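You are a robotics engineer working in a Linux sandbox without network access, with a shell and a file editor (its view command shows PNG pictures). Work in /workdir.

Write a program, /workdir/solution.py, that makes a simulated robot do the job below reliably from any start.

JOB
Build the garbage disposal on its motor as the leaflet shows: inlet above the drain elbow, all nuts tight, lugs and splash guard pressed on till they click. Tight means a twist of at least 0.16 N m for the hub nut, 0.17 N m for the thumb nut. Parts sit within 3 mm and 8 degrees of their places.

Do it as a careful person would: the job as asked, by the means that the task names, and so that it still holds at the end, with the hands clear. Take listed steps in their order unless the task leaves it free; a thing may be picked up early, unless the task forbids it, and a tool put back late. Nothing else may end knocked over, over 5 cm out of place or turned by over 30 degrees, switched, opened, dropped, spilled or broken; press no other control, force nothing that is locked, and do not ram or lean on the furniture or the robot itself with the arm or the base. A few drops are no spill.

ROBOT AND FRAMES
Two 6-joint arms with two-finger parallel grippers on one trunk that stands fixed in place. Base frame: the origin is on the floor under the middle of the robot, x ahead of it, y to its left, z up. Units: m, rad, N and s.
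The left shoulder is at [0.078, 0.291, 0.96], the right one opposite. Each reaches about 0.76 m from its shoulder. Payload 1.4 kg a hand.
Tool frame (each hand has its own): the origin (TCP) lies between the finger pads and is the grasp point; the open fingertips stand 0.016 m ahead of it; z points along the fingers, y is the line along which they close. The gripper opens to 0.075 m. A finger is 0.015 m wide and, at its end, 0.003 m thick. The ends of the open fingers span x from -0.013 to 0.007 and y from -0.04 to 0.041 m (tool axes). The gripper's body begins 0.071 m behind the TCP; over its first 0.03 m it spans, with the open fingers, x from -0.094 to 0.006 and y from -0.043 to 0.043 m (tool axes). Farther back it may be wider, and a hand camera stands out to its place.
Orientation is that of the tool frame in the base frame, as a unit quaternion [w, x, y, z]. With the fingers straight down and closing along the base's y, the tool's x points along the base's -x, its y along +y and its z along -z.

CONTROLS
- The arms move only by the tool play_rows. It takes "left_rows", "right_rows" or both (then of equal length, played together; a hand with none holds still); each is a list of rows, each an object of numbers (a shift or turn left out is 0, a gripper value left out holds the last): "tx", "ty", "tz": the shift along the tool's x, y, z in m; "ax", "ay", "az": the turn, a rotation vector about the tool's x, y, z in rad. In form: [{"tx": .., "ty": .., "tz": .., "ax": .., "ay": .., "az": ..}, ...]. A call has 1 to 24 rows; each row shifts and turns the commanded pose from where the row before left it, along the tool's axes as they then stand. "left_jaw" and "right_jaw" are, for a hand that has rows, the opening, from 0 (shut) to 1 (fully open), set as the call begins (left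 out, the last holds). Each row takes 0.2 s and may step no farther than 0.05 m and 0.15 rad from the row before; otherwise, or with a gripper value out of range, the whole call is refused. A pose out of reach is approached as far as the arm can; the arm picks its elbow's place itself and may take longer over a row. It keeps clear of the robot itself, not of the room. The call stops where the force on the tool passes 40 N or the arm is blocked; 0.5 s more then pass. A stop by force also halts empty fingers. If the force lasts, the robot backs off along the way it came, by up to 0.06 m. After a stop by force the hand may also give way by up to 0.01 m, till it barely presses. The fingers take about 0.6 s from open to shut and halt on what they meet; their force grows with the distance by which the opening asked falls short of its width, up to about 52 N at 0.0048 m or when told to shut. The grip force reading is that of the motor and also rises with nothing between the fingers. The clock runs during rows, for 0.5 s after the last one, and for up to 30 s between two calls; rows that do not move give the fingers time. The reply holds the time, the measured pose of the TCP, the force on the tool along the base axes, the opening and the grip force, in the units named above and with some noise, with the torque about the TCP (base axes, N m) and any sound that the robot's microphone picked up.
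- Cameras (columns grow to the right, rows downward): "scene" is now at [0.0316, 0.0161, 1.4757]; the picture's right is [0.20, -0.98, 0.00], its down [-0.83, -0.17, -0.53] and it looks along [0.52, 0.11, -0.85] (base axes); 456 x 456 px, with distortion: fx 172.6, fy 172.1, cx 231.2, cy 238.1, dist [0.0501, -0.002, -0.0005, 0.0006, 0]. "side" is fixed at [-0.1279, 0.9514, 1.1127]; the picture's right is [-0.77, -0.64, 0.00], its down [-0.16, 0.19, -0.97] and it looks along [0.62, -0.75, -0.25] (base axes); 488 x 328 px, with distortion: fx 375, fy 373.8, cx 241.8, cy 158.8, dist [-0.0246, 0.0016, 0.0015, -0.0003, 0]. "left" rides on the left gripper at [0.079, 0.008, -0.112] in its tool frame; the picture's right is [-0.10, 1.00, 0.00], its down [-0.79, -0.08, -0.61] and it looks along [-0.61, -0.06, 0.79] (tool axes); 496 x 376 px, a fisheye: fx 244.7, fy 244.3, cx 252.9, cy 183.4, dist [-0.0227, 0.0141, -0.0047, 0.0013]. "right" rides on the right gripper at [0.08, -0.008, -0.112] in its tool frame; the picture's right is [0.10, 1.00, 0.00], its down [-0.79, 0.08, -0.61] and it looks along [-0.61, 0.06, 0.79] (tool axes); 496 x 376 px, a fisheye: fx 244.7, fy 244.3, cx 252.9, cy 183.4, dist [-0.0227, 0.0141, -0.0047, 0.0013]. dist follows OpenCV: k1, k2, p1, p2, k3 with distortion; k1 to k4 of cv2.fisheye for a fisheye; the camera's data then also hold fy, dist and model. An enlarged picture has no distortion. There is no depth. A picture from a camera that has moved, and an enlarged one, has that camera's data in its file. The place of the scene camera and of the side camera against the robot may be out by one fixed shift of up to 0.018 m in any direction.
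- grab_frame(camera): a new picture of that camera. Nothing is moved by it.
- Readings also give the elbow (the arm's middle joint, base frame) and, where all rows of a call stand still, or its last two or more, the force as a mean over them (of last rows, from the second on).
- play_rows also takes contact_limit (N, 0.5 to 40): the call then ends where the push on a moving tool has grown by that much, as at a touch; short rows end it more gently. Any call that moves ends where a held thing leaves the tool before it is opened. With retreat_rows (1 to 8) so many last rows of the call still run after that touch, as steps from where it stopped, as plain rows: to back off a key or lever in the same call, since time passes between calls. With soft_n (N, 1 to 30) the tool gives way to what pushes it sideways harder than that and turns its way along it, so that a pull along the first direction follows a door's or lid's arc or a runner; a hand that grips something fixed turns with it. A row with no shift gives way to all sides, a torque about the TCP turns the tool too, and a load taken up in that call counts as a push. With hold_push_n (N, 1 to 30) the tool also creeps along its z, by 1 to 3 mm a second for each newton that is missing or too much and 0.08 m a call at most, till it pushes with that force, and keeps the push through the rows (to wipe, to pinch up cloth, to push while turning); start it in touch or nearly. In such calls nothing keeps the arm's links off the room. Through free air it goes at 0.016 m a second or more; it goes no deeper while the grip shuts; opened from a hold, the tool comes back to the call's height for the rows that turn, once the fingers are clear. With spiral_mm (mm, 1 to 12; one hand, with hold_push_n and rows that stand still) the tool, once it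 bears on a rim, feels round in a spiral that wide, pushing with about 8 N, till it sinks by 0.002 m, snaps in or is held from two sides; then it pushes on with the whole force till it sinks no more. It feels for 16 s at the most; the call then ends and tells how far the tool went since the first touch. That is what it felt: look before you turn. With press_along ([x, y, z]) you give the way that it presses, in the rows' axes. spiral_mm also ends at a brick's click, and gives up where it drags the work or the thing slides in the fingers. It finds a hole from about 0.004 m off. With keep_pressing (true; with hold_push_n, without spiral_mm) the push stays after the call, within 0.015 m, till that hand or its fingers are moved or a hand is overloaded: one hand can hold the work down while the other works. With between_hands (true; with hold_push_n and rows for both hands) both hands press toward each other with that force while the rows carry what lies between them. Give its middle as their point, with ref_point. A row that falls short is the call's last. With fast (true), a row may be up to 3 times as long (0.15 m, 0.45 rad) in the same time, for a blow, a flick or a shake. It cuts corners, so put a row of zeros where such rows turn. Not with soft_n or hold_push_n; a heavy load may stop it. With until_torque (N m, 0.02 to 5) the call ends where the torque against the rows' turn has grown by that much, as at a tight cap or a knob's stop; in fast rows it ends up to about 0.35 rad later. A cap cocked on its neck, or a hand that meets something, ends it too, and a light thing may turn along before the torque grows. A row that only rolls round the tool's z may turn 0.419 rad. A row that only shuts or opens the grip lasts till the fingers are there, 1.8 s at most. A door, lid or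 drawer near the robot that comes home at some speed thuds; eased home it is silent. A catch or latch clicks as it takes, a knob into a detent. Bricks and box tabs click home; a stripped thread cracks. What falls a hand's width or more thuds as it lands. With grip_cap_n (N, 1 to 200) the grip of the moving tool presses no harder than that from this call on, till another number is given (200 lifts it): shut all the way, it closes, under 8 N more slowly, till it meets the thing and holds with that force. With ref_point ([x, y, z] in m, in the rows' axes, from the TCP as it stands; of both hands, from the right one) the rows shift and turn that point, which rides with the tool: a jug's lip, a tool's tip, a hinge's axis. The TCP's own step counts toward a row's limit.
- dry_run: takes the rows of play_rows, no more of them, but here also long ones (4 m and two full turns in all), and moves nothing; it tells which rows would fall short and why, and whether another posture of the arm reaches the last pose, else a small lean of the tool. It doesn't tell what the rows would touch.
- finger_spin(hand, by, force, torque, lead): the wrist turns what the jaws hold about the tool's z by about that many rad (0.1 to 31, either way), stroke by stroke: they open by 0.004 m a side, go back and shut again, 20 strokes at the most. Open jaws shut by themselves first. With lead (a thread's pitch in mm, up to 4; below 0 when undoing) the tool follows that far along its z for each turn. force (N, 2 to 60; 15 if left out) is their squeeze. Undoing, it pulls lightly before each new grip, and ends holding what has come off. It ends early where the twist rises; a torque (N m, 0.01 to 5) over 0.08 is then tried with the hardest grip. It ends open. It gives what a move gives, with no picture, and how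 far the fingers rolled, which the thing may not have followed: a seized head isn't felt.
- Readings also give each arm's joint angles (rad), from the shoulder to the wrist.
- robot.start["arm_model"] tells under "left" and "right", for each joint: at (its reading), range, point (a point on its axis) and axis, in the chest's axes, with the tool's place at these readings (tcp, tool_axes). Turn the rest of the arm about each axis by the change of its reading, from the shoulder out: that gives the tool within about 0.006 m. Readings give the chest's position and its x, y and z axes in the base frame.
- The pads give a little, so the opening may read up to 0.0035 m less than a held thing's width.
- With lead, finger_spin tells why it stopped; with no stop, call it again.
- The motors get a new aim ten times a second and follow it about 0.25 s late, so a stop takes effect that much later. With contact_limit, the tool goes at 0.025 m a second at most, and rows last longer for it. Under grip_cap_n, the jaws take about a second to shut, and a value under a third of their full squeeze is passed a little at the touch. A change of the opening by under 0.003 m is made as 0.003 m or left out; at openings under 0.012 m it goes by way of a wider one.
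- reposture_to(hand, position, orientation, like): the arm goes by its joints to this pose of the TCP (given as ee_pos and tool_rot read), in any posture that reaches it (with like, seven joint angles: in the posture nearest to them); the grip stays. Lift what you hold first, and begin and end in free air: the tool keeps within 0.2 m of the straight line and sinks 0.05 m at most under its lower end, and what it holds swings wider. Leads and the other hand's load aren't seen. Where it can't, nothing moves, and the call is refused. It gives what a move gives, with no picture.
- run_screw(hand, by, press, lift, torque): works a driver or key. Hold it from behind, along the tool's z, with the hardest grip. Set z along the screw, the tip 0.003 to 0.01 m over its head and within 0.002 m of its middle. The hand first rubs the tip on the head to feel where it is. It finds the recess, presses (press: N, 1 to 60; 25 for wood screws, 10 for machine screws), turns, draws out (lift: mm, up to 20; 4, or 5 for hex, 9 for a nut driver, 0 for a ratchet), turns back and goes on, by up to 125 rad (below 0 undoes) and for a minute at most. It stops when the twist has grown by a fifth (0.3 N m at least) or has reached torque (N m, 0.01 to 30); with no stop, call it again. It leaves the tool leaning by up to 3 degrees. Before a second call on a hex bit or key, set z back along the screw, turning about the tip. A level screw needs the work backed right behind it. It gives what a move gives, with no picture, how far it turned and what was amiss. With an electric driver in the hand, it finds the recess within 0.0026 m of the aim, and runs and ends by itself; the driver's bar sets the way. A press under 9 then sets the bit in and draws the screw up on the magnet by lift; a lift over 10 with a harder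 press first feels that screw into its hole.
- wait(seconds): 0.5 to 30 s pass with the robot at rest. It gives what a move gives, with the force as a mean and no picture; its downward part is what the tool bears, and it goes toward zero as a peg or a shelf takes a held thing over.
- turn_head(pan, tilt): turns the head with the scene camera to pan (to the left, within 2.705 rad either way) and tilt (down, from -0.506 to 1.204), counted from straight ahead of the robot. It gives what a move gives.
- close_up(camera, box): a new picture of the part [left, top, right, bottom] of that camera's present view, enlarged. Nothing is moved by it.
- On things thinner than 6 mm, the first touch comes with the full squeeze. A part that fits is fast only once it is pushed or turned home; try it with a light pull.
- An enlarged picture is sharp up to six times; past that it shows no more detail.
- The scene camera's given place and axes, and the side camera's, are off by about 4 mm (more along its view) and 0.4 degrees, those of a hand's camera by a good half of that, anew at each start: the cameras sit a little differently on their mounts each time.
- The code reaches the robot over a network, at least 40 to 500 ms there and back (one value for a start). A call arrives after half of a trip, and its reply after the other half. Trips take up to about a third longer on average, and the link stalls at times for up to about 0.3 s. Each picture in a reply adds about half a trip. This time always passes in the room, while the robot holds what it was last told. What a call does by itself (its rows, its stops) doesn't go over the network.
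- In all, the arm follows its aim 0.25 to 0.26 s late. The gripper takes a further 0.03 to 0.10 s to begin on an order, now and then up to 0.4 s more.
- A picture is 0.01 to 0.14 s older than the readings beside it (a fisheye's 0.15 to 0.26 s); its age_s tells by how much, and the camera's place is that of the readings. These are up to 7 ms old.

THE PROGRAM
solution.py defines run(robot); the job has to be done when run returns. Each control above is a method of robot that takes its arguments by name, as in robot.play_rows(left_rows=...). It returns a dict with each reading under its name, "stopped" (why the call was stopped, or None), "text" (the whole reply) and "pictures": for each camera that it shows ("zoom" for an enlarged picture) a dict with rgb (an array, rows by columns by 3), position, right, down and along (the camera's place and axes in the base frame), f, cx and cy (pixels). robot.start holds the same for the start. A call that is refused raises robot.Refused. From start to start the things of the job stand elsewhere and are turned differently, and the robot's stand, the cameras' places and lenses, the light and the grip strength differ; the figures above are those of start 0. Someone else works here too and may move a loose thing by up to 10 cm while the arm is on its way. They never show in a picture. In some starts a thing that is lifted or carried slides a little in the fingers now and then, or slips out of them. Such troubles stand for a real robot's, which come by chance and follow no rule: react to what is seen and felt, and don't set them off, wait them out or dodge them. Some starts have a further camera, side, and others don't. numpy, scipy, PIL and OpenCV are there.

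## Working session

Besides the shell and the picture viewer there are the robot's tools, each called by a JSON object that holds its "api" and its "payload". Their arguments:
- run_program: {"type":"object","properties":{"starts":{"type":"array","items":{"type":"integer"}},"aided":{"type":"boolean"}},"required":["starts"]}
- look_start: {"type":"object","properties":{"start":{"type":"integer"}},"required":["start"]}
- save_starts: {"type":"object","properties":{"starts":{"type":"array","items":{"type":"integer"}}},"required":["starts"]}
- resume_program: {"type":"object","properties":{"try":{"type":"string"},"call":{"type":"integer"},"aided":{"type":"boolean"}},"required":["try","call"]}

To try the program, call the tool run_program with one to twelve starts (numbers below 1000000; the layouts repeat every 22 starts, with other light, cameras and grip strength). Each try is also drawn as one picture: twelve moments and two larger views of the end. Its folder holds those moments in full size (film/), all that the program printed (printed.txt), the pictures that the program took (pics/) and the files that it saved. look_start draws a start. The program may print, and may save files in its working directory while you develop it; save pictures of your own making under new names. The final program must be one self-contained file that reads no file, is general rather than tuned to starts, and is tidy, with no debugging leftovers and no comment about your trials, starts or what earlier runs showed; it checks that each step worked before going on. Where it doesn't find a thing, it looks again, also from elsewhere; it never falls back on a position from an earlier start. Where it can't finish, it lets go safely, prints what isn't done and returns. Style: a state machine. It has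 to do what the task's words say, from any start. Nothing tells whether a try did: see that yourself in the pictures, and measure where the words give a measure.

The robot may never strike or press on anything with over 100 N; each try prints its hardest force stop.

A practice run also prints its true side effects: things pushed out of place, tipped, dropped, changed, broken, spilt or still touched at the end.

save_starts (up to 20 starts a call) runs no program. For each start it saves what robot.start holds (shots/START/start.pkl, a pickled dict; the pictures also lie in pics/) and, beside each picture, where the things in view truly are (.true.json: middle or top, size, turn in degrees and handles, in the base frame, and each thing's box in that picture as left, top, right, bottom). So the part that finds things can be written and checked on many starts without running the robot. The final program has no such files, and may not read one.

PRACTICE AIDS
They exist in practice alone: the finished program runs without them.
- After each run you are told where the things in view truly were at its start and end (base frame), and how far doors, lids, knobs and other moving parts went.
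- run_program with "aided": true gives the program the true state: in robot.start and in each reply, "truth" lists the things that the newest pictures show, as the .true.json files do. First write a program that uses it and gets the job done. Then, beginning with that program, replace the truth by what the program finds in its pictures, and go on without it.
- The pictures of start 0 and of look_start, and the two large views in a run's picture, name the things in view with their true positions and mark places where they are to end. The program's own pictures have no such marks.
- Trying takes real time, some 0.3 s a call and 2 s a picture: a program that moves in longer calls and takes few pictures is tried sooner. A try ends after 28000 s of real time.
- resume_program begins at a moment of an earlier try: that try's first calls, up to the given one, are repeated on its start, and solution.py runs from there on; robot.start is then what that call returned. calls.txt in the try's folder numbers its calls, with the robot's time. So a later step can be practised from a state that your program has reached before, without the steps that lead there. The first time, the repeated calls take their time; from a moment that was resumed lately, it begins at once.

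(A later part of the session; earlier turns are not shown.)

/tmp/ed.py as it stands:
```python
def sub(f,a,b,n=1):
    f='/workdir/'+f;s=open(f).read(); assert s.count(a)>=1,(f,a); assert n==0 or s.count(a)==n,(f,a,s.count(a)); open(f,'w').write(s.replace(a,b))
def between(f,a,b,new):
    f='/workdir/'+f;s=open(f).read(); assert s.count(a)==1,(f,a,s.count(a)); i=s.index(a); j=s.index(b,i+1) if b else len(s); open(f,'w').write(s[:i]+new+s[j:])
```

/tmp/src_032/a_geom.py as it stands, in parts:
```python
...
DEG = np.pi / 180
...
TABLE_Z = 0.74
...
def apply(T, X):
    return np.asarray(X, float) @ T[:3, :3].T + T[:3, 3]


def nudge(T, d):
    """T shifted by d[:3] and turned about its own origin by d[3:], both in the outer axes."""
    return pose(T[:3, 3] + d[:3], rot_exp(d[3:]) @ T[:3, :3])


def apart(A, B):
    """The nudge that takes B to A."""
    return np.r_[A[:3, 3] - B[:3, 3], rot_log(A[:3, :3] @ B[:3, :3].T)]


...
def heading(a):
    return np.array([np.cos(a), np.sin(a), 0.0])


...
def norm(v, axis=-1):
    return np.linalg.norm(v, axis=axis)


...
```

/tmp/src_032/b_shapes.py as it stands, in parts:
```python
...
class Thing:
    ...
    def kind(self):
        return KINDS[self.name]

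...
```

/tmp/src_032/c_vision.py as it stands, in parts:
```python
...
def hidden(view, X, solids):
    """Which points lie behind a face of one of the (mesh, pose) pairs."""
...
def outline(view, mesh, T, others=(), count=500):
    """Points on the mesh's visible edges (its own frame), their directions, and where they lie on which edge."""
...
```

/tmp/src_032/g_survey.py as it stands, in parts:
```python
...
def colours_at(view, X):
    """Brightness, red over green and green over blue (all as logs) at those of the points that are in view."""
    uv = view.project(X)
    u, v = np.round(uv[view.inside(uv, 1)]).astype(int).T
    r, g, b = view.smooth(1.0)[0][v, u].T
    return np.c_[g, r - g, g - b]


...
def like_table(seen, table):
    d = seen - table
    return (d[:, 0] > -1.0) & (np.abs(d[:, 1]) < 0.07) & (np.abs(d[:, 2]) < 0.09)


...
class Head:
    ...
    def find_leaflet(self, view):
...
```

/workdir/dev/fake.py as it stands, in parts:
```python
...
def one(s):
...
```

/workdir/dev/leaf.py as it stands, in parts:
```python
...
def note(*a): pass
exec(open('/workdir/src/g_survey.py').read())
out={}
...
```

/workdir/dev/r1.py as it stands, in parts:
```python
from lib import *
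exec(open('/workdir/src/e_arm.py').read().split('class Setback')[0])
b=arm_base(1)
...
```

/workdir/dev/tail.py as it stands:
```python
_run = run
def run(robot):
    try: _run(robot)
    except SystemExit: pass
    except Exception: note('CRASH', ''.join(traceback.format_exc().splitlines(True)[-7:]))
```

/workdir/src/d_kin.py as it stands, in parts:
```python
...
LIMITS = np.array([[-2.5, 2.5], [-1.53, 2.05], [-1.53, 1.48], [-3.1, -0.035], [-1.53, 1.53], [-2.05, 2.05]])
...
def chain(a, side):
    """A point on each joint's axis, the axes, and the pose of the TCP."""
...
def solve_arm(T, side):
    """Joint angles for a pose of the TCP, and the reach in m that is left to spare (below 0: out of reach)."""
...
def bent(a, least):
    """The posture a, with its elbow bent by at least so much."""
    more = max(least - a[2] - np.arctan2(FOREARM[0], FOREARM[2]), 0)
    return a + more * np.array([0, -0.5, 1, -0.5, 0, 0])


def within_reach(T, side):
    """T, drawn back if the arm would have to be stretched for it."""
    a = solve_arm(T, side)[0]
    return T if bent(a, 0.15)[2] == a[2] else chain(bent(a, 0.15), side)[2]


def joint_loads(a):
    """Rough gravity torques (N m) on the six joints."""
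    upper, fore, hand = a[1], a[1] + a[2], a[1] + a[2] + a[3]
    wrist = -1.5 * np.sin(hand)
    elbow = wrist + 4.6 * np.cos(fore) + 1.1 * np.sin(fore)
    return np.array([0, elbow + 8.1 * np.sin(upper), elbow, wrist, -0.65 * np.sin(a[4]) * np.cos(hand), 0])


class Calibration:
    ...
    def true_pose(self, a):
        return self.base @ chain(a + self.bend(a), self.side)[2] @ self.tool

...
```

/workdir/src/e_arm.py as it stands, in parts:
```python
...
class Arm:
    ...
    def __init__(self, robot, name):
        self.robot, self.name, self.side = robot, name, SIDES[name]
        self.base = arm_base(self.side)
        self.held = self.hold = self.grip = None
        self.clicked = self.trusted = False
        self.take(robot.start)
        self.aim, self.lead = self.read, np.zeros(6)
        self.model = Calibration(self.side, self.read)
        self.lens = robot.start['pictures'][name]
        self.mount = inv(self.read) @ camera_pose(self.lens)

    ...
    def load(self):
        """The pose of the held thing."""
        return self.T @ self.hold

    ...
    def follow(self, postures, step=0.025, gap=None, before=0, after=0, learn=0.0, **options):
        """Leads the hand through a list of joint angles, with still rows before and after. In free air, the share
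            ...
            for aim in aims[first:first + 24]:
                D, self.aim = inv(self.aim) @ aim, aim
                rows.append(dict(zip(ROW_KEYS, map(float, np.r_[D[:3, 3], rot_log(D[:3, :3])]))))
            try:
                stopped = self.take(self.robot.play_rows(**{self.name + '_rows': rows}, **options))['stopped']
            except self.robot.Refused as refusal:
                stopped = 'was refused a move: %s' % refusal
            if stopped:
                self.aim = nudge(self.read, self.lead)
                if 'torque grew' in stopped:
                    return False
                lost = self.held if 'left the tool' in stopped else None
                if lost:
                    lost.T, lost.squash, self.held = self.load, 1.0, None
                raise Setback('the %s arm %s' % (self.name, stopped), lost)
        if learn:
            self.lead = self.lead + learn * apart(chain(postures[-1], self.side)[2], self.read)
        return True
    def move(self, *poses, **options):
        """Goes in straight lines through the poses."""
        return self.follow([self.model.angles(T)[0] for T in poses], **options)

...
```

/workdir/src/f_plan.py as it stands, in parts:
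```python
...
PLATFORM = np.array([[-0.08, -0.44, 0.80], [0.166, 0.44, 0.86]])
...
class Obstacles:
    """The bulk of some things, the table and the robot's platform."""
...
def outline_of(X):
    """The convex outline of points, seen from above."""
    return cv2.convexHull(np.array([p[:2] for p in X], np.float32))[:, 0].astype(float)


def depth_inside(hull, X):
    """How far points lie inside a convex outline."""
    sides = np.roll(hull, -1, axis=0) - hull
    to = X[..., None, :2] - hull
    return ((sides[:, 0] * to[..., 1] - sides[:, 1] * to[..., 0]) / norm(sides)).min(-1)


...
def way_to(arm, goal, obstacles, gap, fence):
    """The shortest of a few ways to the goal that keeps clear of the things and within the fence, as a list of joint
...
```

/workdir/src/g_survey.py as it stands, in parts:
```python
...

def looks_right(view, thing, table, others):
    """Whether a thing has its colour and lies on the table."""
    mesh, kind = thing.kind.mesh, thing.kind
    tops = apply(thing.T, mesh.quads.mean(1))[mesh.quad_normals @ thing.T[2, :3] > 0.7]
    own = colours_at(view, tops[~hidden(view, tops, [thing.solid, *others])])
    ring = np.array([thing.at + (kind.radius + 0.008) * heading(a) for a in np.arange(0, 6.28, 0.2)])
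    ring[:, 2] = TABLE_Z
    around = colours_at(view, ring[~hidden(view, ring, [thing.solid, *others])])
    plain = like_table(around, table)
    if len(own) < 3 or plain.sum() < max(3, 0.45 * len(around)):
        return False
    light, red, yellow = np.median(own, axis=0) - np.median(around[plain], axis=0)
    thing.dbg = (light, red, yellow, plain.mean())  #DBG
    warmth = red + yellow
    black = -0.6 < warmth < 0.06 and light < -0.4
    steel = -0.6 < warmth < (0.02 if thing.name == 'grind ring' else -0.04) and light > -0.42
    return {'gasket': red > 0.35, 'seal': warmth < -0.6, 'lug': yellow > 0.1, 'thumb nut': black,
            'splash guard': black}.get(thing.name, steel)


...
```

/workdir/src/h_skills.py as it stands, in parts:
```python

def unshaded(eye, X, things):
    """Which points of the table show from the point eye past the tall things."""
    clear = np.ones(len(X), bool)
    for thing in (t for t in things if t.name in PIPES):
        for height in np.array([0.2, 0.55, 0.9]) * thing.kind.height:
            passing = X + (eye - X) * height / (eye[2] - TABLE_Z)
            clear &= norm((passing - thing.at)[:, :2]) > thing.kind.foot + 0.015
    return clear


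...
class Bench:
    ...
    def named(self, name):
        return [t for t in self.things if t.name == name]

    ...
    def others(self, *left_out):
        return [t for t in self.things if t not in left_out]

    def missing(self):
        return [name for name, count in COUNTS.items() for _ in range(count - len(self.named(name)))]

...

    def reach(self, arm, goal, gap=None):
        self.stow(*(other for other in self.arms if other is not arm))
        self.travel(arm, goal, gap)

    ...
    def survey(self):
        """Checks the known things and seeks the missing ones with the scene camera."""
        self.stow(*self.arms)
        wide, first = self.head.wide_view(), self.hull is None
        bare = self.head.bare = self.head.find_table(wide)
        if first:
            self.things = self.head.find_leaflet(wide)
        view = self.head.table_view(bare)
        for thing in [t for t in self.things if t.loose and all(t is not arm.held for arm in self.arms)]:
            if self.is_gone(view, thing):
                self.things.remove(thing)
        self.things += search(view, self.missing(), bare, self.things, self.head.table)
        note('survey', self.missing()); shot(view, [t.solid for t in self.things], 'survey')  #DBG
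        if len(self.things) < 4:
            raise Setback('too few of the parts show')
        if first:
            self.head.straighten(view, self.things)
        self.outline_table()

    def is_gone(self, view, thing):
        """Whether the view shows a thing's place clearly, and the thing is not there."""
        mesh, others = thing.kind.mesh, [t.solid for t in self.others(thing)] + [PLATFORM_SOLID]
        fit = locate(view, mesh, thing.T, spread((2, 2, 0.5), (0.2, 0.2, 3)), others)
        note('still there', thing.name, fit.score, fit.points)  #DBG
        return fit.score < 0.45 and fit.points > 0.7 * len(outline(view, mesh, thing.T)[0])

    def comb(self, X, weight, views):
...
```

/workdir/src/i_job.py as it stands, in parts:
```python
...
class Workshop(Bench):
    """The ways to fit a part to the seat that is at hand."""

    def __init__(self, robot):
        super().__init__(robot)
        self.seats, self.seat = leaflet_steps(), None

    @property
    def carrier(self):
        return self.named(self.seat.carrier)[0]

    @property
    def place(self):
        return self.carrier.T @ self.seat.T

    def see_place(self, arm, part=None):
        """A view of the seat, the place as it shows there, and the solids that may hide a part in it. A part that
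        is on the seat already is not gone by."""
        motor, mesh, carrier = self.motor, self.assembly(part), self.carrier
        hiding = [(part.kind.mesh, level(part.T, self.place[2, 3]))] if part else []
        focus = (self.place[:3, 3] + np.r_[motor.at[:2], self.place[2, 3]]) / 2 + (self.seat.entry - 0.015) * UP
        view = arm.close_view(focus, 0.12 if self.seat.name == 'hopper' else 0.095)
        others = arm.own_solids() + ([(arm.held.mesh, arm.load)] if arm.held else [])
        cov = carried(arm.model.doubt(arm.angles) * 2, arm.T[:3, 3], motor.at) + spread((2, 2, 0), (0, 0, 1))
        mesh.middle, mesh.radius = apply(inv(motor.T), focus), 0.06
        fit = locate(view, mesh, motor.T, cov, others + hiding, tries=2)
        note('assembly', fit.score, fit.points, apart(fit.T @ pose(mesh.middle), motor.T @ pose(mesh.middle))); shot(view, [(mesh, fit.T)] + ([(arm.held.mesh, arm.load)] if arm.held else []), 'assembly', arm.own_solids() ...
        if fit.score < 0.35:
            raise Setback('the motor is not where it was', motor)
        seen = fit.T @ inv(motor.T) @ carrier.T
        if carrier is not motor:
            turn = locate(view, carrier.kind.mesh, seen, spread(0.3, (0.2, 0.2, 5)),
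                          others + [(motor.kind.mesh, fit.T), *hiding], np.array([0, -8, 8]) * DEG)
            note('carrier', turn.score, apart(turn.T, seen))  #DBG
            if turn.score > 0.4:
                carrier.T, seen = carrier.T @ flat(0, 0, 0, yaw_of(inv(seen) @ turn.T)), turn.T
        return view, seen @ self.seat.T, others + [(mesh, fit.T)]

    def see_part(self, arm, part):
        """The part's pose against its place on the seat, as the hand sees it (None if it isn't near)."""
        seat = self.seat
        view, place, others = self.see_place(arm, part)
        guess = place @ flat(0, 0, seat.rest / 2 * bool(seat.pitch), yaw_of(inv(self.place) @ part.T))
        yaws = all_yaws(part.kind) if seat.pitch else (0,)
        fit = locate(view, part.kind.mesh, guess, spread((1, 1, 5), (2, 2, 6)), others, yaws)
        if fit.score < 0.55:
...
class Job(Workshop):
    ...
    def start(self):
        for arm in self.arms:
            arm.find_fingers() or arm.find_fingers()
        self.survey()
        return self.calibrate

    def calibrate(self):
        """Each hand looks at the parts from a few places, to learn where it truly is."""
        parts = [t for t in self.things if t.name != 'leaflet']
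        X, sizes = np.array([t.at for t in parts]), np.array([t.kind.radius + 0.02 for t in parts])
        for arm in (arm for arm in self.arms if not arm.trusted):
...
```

```bash
cd /workdir; grep -m3 " travel " runs/032_start{14,1,15,3}/log.txt | cut -c1-140; for n in 3 4; do grep -A1 "^$n " runs/034_start2/spy.txt | cut -c1-1300; done; python3 -c "
import pickle
for s in (2,14):
  st=pickle.load(open(f'shots/{s}/start.pkl','rb'));print({k:v for k,v in st.items() if 'ee_pos' in k or 'tool_rot' in k or 'angles' in k})"
```

```text
runs/032_start14/log.txt:3 4 travel left 12 (80.5 468.8 1010.0 y0 l180.0) [0.2 0.7 0.1 | 0.3 -0.0 -0.3]
runs/032_start14/log.txt:25 39 travel left 14 (354.0 240.4 1000.0 y0 l180.0) [1.3 -1.8 -2.2 | 0.3 -0.1 0.2]
runs/032_start14/log.txt:27 41 travel left 4 (336.3 183.2 1000.0 y-90 l180.0) [-2.1 -0.2 -1.2 | 0.4 0.2 -0.1]
runs/032_start1/log.txt:3 4 travel left 13 (80.5 468.8 1010.0 y0 l180.0) [1.1 -0.2 0.2 | -0.0 -0.2 -0.0]
runs/032_start1/log.txt:4 8 travel right 12 (80.5 -468.8 1010.0 y0 l180.0) [-0.5 -0.5 -0.4 | -0.1 -0.2 -0.4]
runs/032_start1/log.txt:15 28 travel left 12 (360.0 300.0 1000.0 y-0 l159.9) [0.4 2.6 -0.2 | 0.1 -0.2 0.5]
runs/032_start15/log.txt:3 5 travel left 12 (80.5 468.8 1010.0 y0 l180.0) [-1.1 -0.0 -0.6 | 0.1 -0.2 0.3]
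runs/032_start15/log.txt:4 8 travel right 12 (80.5 -468.8 1010.0 y0 l180.0) [0.1 2.6 -0.1 | 0.4 -0.1 -0.0]
runs/032_start15/log.txt:16 32 travel left 10 (354.0 359.6 1000.0 y0 l180.0) [1.8 0.0 -0.2 | 0.1 -0.2 0.1]
runs/032_start3/log.txt:3 5 travel left 12 (80.5 468.8 1010.0 y0 l180.0) [0.8 1.1 -0.3 | 0.4 -0.1 0.4]
runs/032_start3/log.txt:4 8 travel right 13 (80.5 -468.8 1010.0 y0 l180.0) [-0.8 -0.6 -1.0 | -0.3 -0.3 0.0]
runs/032_start3/log.txt:17 32 travel left 15 (336.3 183.2 1000.0 y-23 l159.9) [1.6 -1.2 0.7 | -0.1 -0.2 -0.1]
3 play_rows {'left_rows': 16} 
    t: 4.2; left_ee_pos: [0.0922, 0.4447, 1.0411]; left_tool_rot: [0.054, -0.621, 0.781, 0.044]; left_force: [1.7, 1.4, 1.8]; left_ft_torque: [0.12, -0.03, -0.04]; left_finger_gap: 0.075; left_finger_force: 0.0; left_joint angles: [-1.349, -0.391, 0.0, 1.874, 1.52, 1.573, -0.005]; left_elbow: [0.042, 0.2211, 1.204]; left hand out of reach, approached as far as the arm can: row 14 (row 14: joint 4 at its end (1 is at the shoulder); short by 0.007 m and 0.035 rad); right_ee_pos: [0.3986, -0.2988, 0.8834]; right_tool_rot: [0.002, -0.004, 1.0, 0.0]; right_force: [0.5, 0.6, -0.6]; right_ft_torque: [-0.01, 0.01, 0.01]; right_finger_gap: 0.075; right_finger_force: 0.0; right_joint angles: [0.003, 0.471, 0.0, 1.627, 1.04, 1.571, -0.003]; right_elbow: [0.2, -0.299, 1.195]; left joints allow a turn about the tool's z of: [0.524, -0.524]; chest position: [-0.0, -0.0, 0.9599]; chest axes: [[1.0, 0.0, 0.0], [0.0, 1.0, 0.0], [0.0, 0.0, 1.0]]; head pan, tilt: [0.403, 0.935]
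4 play_rows {'right_rows': 18} 
    t: 8.0; left_ee_pos: [0.0922, 0.4459, 1.0411]; left_tool_rot: [0.056, -0.622, 0.78, 0.046]; left_force: [1.7, 0.2, 0.1]; left_ft_torque: [-0.02, 0.0, 0.02]; left_finger_gap: 0.075; left_finger_force: 0.0; left_joint angles: [-1.351, -0.391, 0.0, 1.874, 1.513, 1.573, -0.005]; left_elbow: [0.0419, 0.2221, 1.2039]; right_ee_pos: [0.1382, -0.4318, 0.9993]; right_tool_rot: [0.03, 0.502, 0.864, -0.02]; right_force: [1.0, 1.0, 0.5]; right_ft_torque: [0.06, 0.05, -0.07]; right_finger_gap: 0.075; right_finger_force: 0.1; right_joint angles: [-1.033, -0.347, 0.0, 2.025, 1.395, 1.578, 0.019]; right_elbow: [0.0238, -0.2402, 1.208]; right joints allow a turn about the tool's z of: [2.269, -2.269]; the right forearm leant on something, up to 21 N; chest position: [-0.0, -0.0, 0.9599]; chest axes: [[1.0, 0.0, 0.0], [0.0, 1.0, 0.0], [0.0, 0.0, 1.0]]; head pan, tilt: [0.403, 0.935]; stops so far: 1; stopped in row 15 (right hand): the arm was blocked; the commanded pose is now the measured one
{'left_ee_pos': [0.297, 0.4469, 1.027], 'left_tool_rot': [0.011, 0.001, 1.0, 0.01], 'left_joint angles': [-0.476, 0.161, 0.0, 1.463, 1.489, 1.58, -0.478], 'right_ee_pos': [0.3985, -0.299, 0.8834], 'right_tool_rot': [0.002, -0.004, 1.0, 0.0], 'right_joint angles': [0.003, 0.471, 0.0, 1.627, 1.04, 1.571, -0.003]}
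{'left_ee_pos': [0.2717, 0.2849, 1.0252], 'left_tool_rot': [-0.004, 0.0, 1.0, -0.003], 'left_joint angles': [0.056, -0.042, 0.0, 1.688, 1.503, 1.566, 0.056], 'right_ee_pos': [0.3981, -0.3026, 0.883], 'right_tool_rot': [0.0, 0.001, 1.0, -0.003], 'right_joint angles': [-0.005, 0.473, 0.0, 1.625, 1.044, 1.576, -0.003]}
```

View /workdir/runs/034_start2/film.png

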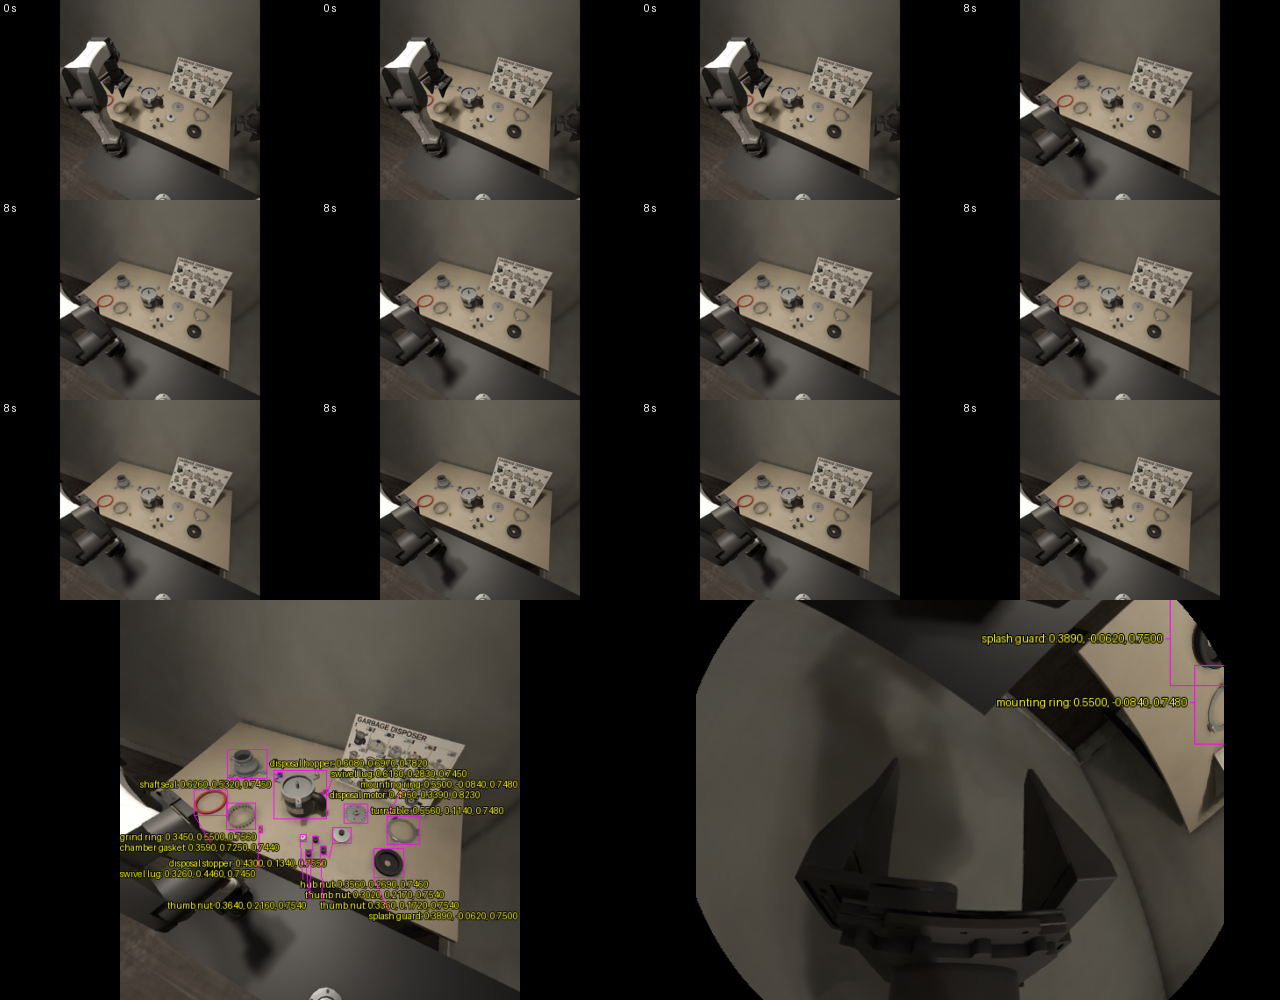

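```bash
cd /workdir; python3 - <<'E'
exec(open('/tmp/ed.py').read())
between('src/d_kin.py','def within_reach(T, side):','def joint_loads(a):','''def within_reach(T, side):
    """T, or a pose near it that neither stretches the arm nor brings a joint to its end."""
    a = np.clip(bent(solve_arm(T, side)[0], 0.15), LIMITS[:, 0] + 0.008, LIMITS[:, 1] - 0.008)
    return chain(a, side)[2]


''')
sub('src/e_arm.py','''        self.aim, self.lead = self.read, np.zeros(6)
        self.model''','''        self.restart()
        self.model''')
sub('src/e_arm.py','''                self.aim = nudge(self.read, self.lead)
''','''                self.restart()
''')
sub('src/e_arm.py','''    @property
    def T(self):
        return self.model.true_pose(self.angles)
''','''    def restart(self):
        """Takes the commanded pose to be the measured one."""
        self.aim, self.lead = self.read, np.zeros(6)

    @property
    def T(self):
        return self.model.true_pose(self.angles)
''')
between('src/h_skills.py','''    @property
    def fence(self):''','    def reach(','''    @property
    def fence(self):
        """An outline within which a hand meets no wall: over the robot's platform, and round the parts' place."""
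        X = [(x, y) for x in PLATFORM[:, 0] for y in PLATFORM[:, 1] + (0.06, -0.06)]
        if self.hull is not None:
            X += [p + 0.21 * heading(a)[:2] for p in self.hull for a in np.arange(12) * np.pi / 6]
        return outline_of(X)

    def travel(self, arm, goal, gap=None):
        """Takes the hand to the goal through free air."""
        postures = way_to(arm, goal, Obstacles(self.others(arm.held)), max(gap or 0, arm.gap), self.fence)
        arm.follow(postures, 0.048, gap, after=1)
        note('travel', arm.name, len(postures), goal, apart(goal, arm.T))  #DBG
        miss = apart(arm.model.true_pose(postures[-1]), arm.T)
        if norm(miss[:3]) > 0.03 or norm(miss[3:]) > 3 * DEG:
            note('RESTART')  #DBG
            arm.restart()
            arm.follow(postures[-1:], after=1)

    def stow(self, *arms):
        """Folds arms away, as far to their sides as the fence allows; tells whether one had to move."""
        moved = False
        for arm in arms:
            homes = [np.r_[swing * arm.side, FOLDED] for swing in (1.45, 1.05, 0.65, 0.3)]
            home = next((a for a in homes if depth_inside(self.fence, chain(a, arm.side)[0][3]) > 0), homes[-1])
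            if np.abs(arm.angles - home).max() > 0.15:
                self.travel(arm, arm.model.true_pose(home))
                moved = True
        return moved

''')
sub('src/h_skills.py','''def unshaded(eye, X, things):''','''FOLDED = np.array([-0.22, 0.32, -0.1, 0, 0])


def unshaded(eye, X, things):''')
sub('src/h_skills.py','''        if first:
            self.things = self.head.find_leaflet(wide)
''','''        if not self.named('leaflet'):
            self.things += self.head.find_leaflet(wide)
''')
sub('src/h_skills.py','''        return fit.score < 0.45 and fit.points > 0.7 * len(outline(view, mesh, thing.T)[0])
''','''        return (fit.score < 0.45 and fit.points > 0.7 * len(outline(view, mesh, thing.T)[0])
                and table_around(view, thing, self.head.table, others) is not None)
''')
between('src/g_survey.py','def looks_right(view, thing, table, others):','    warmth = red + yellow','''def table_around(view, thing, table, others):
    """The colour of the table round a thing, or None if it is not the table that shows there."""
    ring = np.array([thing.at + (thing.kind.radius + 0.008) * heading(a) for a in np.arange(0, 6.28, 0.2)])
    ring[:, 2] = TABLE_Z
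    around = colours_at(view, ring[~hidden(view, ring, [thing.solid, *others])])
    plain = like_table(around, table)
    return np.median(around[plain], axis=0) if plain.sum() >= max(3, 0.45 * len(around)) else None


def looks_right(view, thing, table, others):
    """Whether a thing has its colour and lies on the table."""
    mesh = thing.kind.mesh
    tops = apply(thing.T, mesh.quads.mean(1))[mesh.quad_normals @ thing.T[2, :3] > 0.7]
    own = colours_at(view, tops[~hidden(view, tops, [thing.solid, *others])])
    around = table_around(view, thing, table, others)
    if len(own) < 3 or around is None:
        return False
    light, red, yellow = np.median(own, axis=0) - around
    thing.dbg = (light, red, yellow)  #DBG
''')
sub('src/i_job.py','''        self.survey()
        return self.calibrate

    def calibrate''','''        self.survey()
        for _ in range(3):
            if self.missing() and self.stow(*self.arms):
                self.survey()
        return self.calibrate

    def calibrate''')
E
sed -n 1,4p src/h_skills.py; ./build.sh dev; time python3 dev/fake.py 2,14,15,17,21,0 2>&1 | cut -c1-200; for s in 2 14 15 17 21 0; do echo $s $(grep " travel " /tmp/fk/$s/log.txt | grep -o "left.* 101[0-9]\.. \|right.* 101[0-9]\.. " | grep "(\(6\|7\|8\|9\|1.\|2.\).\.. " | awk '{print $1,$3,$4}' | sort | uniq -c | sort -rn | head -5); done
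```

```text
FOLDED = np.array([-0.22, 0.32, -0.1, 0, 0])

2: t=959 cpu=26 tow left 126 (495 350 y-90) (472.4 344.3 y-99) [] | aside 2 | pulls 1 | wr l3.14 l1.8 l3.2 l3.5 | lh30 lh38 s28 | lift 15 | rev 0 | lug 5.33 left 8 5.3 True | lug None left 50 8.8 Fals
14: t=917 cpu=21 tow left 126 (451.6 287 y-88) (450.9 307 y-88) [] | aside 0 | pulls 1 | wr l3.14 l1.3 l3.5 l3.5 | lh30 lh31 s28 | lift 15 | rev 0 | lug 5.3 left 8 5.3 True | END []
15: t=857 cpu=19 aside 0 | pulls 0 | wr l3.14 l3.5 l3.5 l3.5 | lh25 l38 lh17 l48 s39 | lift  | rev 0 | lug 6.35 left 22 6.3 True | END []
17: t=1014 cpu=21 aside 3 | pulls 1 | wr r3.14 r2.2 r0.9 r3.5 | lh29 lh25 l26 s26 | lift 1 | rev 1 | lug 5.99 right 15 6 True | gasket None left 50 7.4 False | hopper None None | hopper None right 30 
21: t=944 cpu=25 aside 2 | pulls 0 | wr r3.14 r3 r1.1 r3.5 | lh30 lh30 s27 | lift  | rev 0 | lug 6.54 right 8 6.5 True | gasket None left 38 7 False | hopper 14.5 right 50 5.3 False | END []
0: t=1061 cpu=24 tow left 126 (560 64 y-5) (392.4 52.9 y6) [] | aside 5 | pulls 1 | wr r3.14 l3.5 l3.5 r3 | lh16 l33 lh30 s27 | lift 15 | rev 0 | hopper 10.8 left 50 2.5 False | END []
2 3 left (80.3 466.9 2 right (220.6 -349.7 1 left (220.6 349.7
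14 3 left (80.3 466.9 2 right (220.6 -349.7 1 left (220.6 349.7
15 2 right (220.6 -349.7 2 left (80.3 466.9 1 left (220.6 349.7
17 3 right (80.3 -466.9 3 left (220.6 349.7 1 right (220.6 -349.7
21 3 right (80.3 -466.9 3 left (220.6 349.7 1 right (220.6 -349.7
0 6 right (193.9 -401.8 6 left (80.3 466.9 1 right (220.6 -349.7 1 left (220.6 349.7
real	1m13.515s
user	2m16.545s
sys	0m1.671s
```

```bash
cd /workdir; ls; cat dev/cfg.json; cat build.sh; wc -l src/*.py; ls runs | tail -5; df -h /workdir | tail -1
```

```text
build.sh
dev
lg.sh
m.sh
pics
res.sh
runs
sb.sh
shots
solution.py
spy.sh
src
start0
view
{"keep":1}
#!/bin/bash
# build.sh dev [extra files] | final
cd /workdir
if [ "$1" = final ]; then cat src/*.py | grep -v '#DBG' > solution.py; else shift; cat src/*.py dev/harness.py "$@" dev/tail.py > solution.py; fi
python3 -m pyflakes solution.py 2>/dev/null | grep -v 'imported but unused'; python3 -c "compile(open('solution.py').read(),'s','exec')"
   191 src/a_geom.py
   201 src/b_shapes.py
   287 src/c_vision.py
   120 src/d_kin.py
   182 src/e_arm.py
   428 src/f_plan.py
   248 src/g_survey.py
   298 src/h_skills.py
   552 src/i_job.py
  2507 total
032_start3
033_start15
033_start3
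034_start14
034_start2
/dev/vda        252G  4.5G   77G   6% /
```

```bash
cd /workdir; ./build.sh dev; cat dev/harness.py | head -120; cat dev/tail.py
```

```text
# ================================================================ development harness
import pickle, json, os, sys, time, glob, traceback
np.set_printoptions(precision=2, suppress=True, linewidth=200)
CFG = json.load(open('/workdir/dev/cfg.json'))
LOG = open('log.txt', 'w', buffering=1)
CLOCK = {'t': 0.0, 'n': 0, 'real': time.time(), 'truth': None}
def _fmt(x):
    if isinstance(x, np.ndarray) and x.shape == (6,): return '[' + ' '.join('%.1f' % v for v in x[:3] * 1e3) + ' | ' + ' '.join('%.1f' % v for v in x[3:] / DEG) + ']'
    if isinstance(x, np.ndarray) and x.shape == (4, 4): return '(%.1f %.1f %.1f y%.0f l%.1f)' % (*(x[:3, 3] * 1e3), yaw_of(x) / DEG, lean_of(x) / DEG)
    if isinstance(x, np.ndarray) and x.ndim == 1 and len(x) <= 3: return '[' + ' '.join('%.1f' % v for v in x * 1e3) + ']'
    if isinstance(x, tuple): return ' '.join(map(_fmt, x))
    if isinstance(x, (float, np.floating)): return '%.3g' % x
    return str(x)
def note(*a): print('%d %.0f' % (CLOCK['n'], CLOCK['t']), *map(_fmt, a), file=LOG)
def shot(view, items, tag, others=()):
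    if CFG.get('fake'): return
    im = (255 * (view.rgb[..., ::-1] / 255.) ** .6).astype(np.uint8)
    for n, (m, T) in enumerate(items):
        try: X = outline(view, m, T, [it for j, it in enumerate(items) if j != n] + list(others), 250)[0]
        except Exception: continue
        for u in view.project(apply(T, X)):
            cv2.circle(im, (int(round(u[0] * 16)), int(round(u[1] * 16))), 11, [(0, 0, 255), (0, 200, 0), (255, 255, 0), (255, 0, 255)][n % 4], -1, cv2.LINE_AA, 4)
    os.makedirs('ov', exist_ok=True)
    cv2.imwrite('ov/%04d_%s.jpg' % (CLOCK['n'], tag.replace(' ', '')), im)
    if CFG.get('keep'): pickle.dump(dict(rgb=view.rgb, T=view.T, f=view.f, c=view.c, items=[T for m, T in items], tag=tag, truth=CLOCK['truth'], others=[(next((k for k, v in MESHES.items() if v is m), 'palm' if m is PALM else 'platform' if m is PLATFORM_SOLID[0] else float(2 * (m.ends[0, 0, 1] - .0039))), T) for m, T in others]), open('ov/%04d_%s.pkl' % (CLOCK['n'], tag.replace(' ', '')), 'wb'))
class Spy:
    def __init__(s, robot): s.robot = robot; s.start = robot.start; s.Refused = robot.Refused; CLOCK['t'] = robot.start['t']; CLOCK['truth'] = robot.start.get('truth'); s.calls = open('spy.txt', 'w', buffering=1)
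    def __getattr__(s, name):
        def call(**kw):
            r = getattr(s.robot, name)(**kw); CLOCK['n'] += 1; CLOCK['t'] = r.get('t', CLOCK['t'])
            if r.get('truth'): CLOCK['truth'] = r['truth']
            print(CLOCK['n'], name, {k: (len(v) if k.endswith('rows') else v) for k, v in kw.items()}, '\n   ', r['text'].replace('\n', '; '), file=s.calls)
            if r.get('stopped'): note('STOPPED', r['stopped'][:160])
            return r
        return call
KIND = {'disposal motor': 'motor', 'shaft seal': 'seal', 'chamber gasket': 'gasket', 'disposal hopper': 'hopper', 'disposal stopper': 'stopper', 'swivel lug': 'lug'}
def tkind(t): return KIND.get(t['name'], t['name'])
def tpose(t):
    k = tkind(t); y = np.radians(t['yaw']); o = np.array({'motor': (11, 0), 'hopper': (-13.5, 0), 'mounting ring': (0, -2.5)}.get(k, (0, 0)) + (0,)) * MM
    c = np.array(t['centre']) - rot(2, y) @ o
    return flat(c[0], c[1], t['foot_top_z'][0], y + (30 * DEG if k == 'mounting ring' else 0))
def truth_of(name): return [(t['centre'], t['foot_top_z'], t['yaw'], t['tilt']) for t in CLOCK['truth'] or [] if tkind(t) == name]
class _P(pickle.Pickler):
    def persistent_id(s, o):
        if isinstance(o, Spy): return ('robot',)
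        if isinstance(o, type) and o.__module__ == Arm.__module__: return ('cls', o.__name__)
        if isinstance(o, Kind): return ('kind', o.name)
def checkpoint(job, state):
    note('==', state.__name__, job.seat and job.seat.name, 'real %.0f cpu %.0f' % (time.time() - CLOCK['real'], time.process_time()))
    if CFG.get('fake'): return
    os.makedirs('ck', exist_ok=True)
    tr, job.trouble = job.trouble, job.trouble and (str(job.trouble), job.trouble.thing)
    with open('ck/%04d_%s.pkl' % (CLOCK['n'], state.__name__), 'wb') as f: _P(f).dump((job, state.__name__))
    job.trouble = tr
def restore(spy, src, n):
    CLOCK['n'] = n
    class U(pickle.Unpickler):
        def persistent_load(s, k): return spy if k[0] == 'robot' else KINDS[k[1]] if k[0] == 'kind' else globals()[k[1]]
    job, state = U(open(sorted(glob.glob('/workdir/runs/%s/ck/%04d_%s.pkl' % (src, n, CFG.get('state', '*'))), key=os.path.getmtime)[0], 'rb')).load()
    job.trouble = job.trouble and Setback(*job.trouble)
    return job, state
def run(robot):
    spy = Spy(robot)
    if CFG.get('resume'): job, state = restore(spy, *CFG['resume'])
    else: job, state = Job(spy), 'start'
    if 'hook' in globals(): state = hook(job, state) or state
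    job.run(getattr(job, state))
_run = run
def run(robot):
    try: _run(robot)
    except SystemExit: pass
    except Exception: note('CRASH', ''.join(traceback.format_exc().splitlines(True)[-7:]))
```

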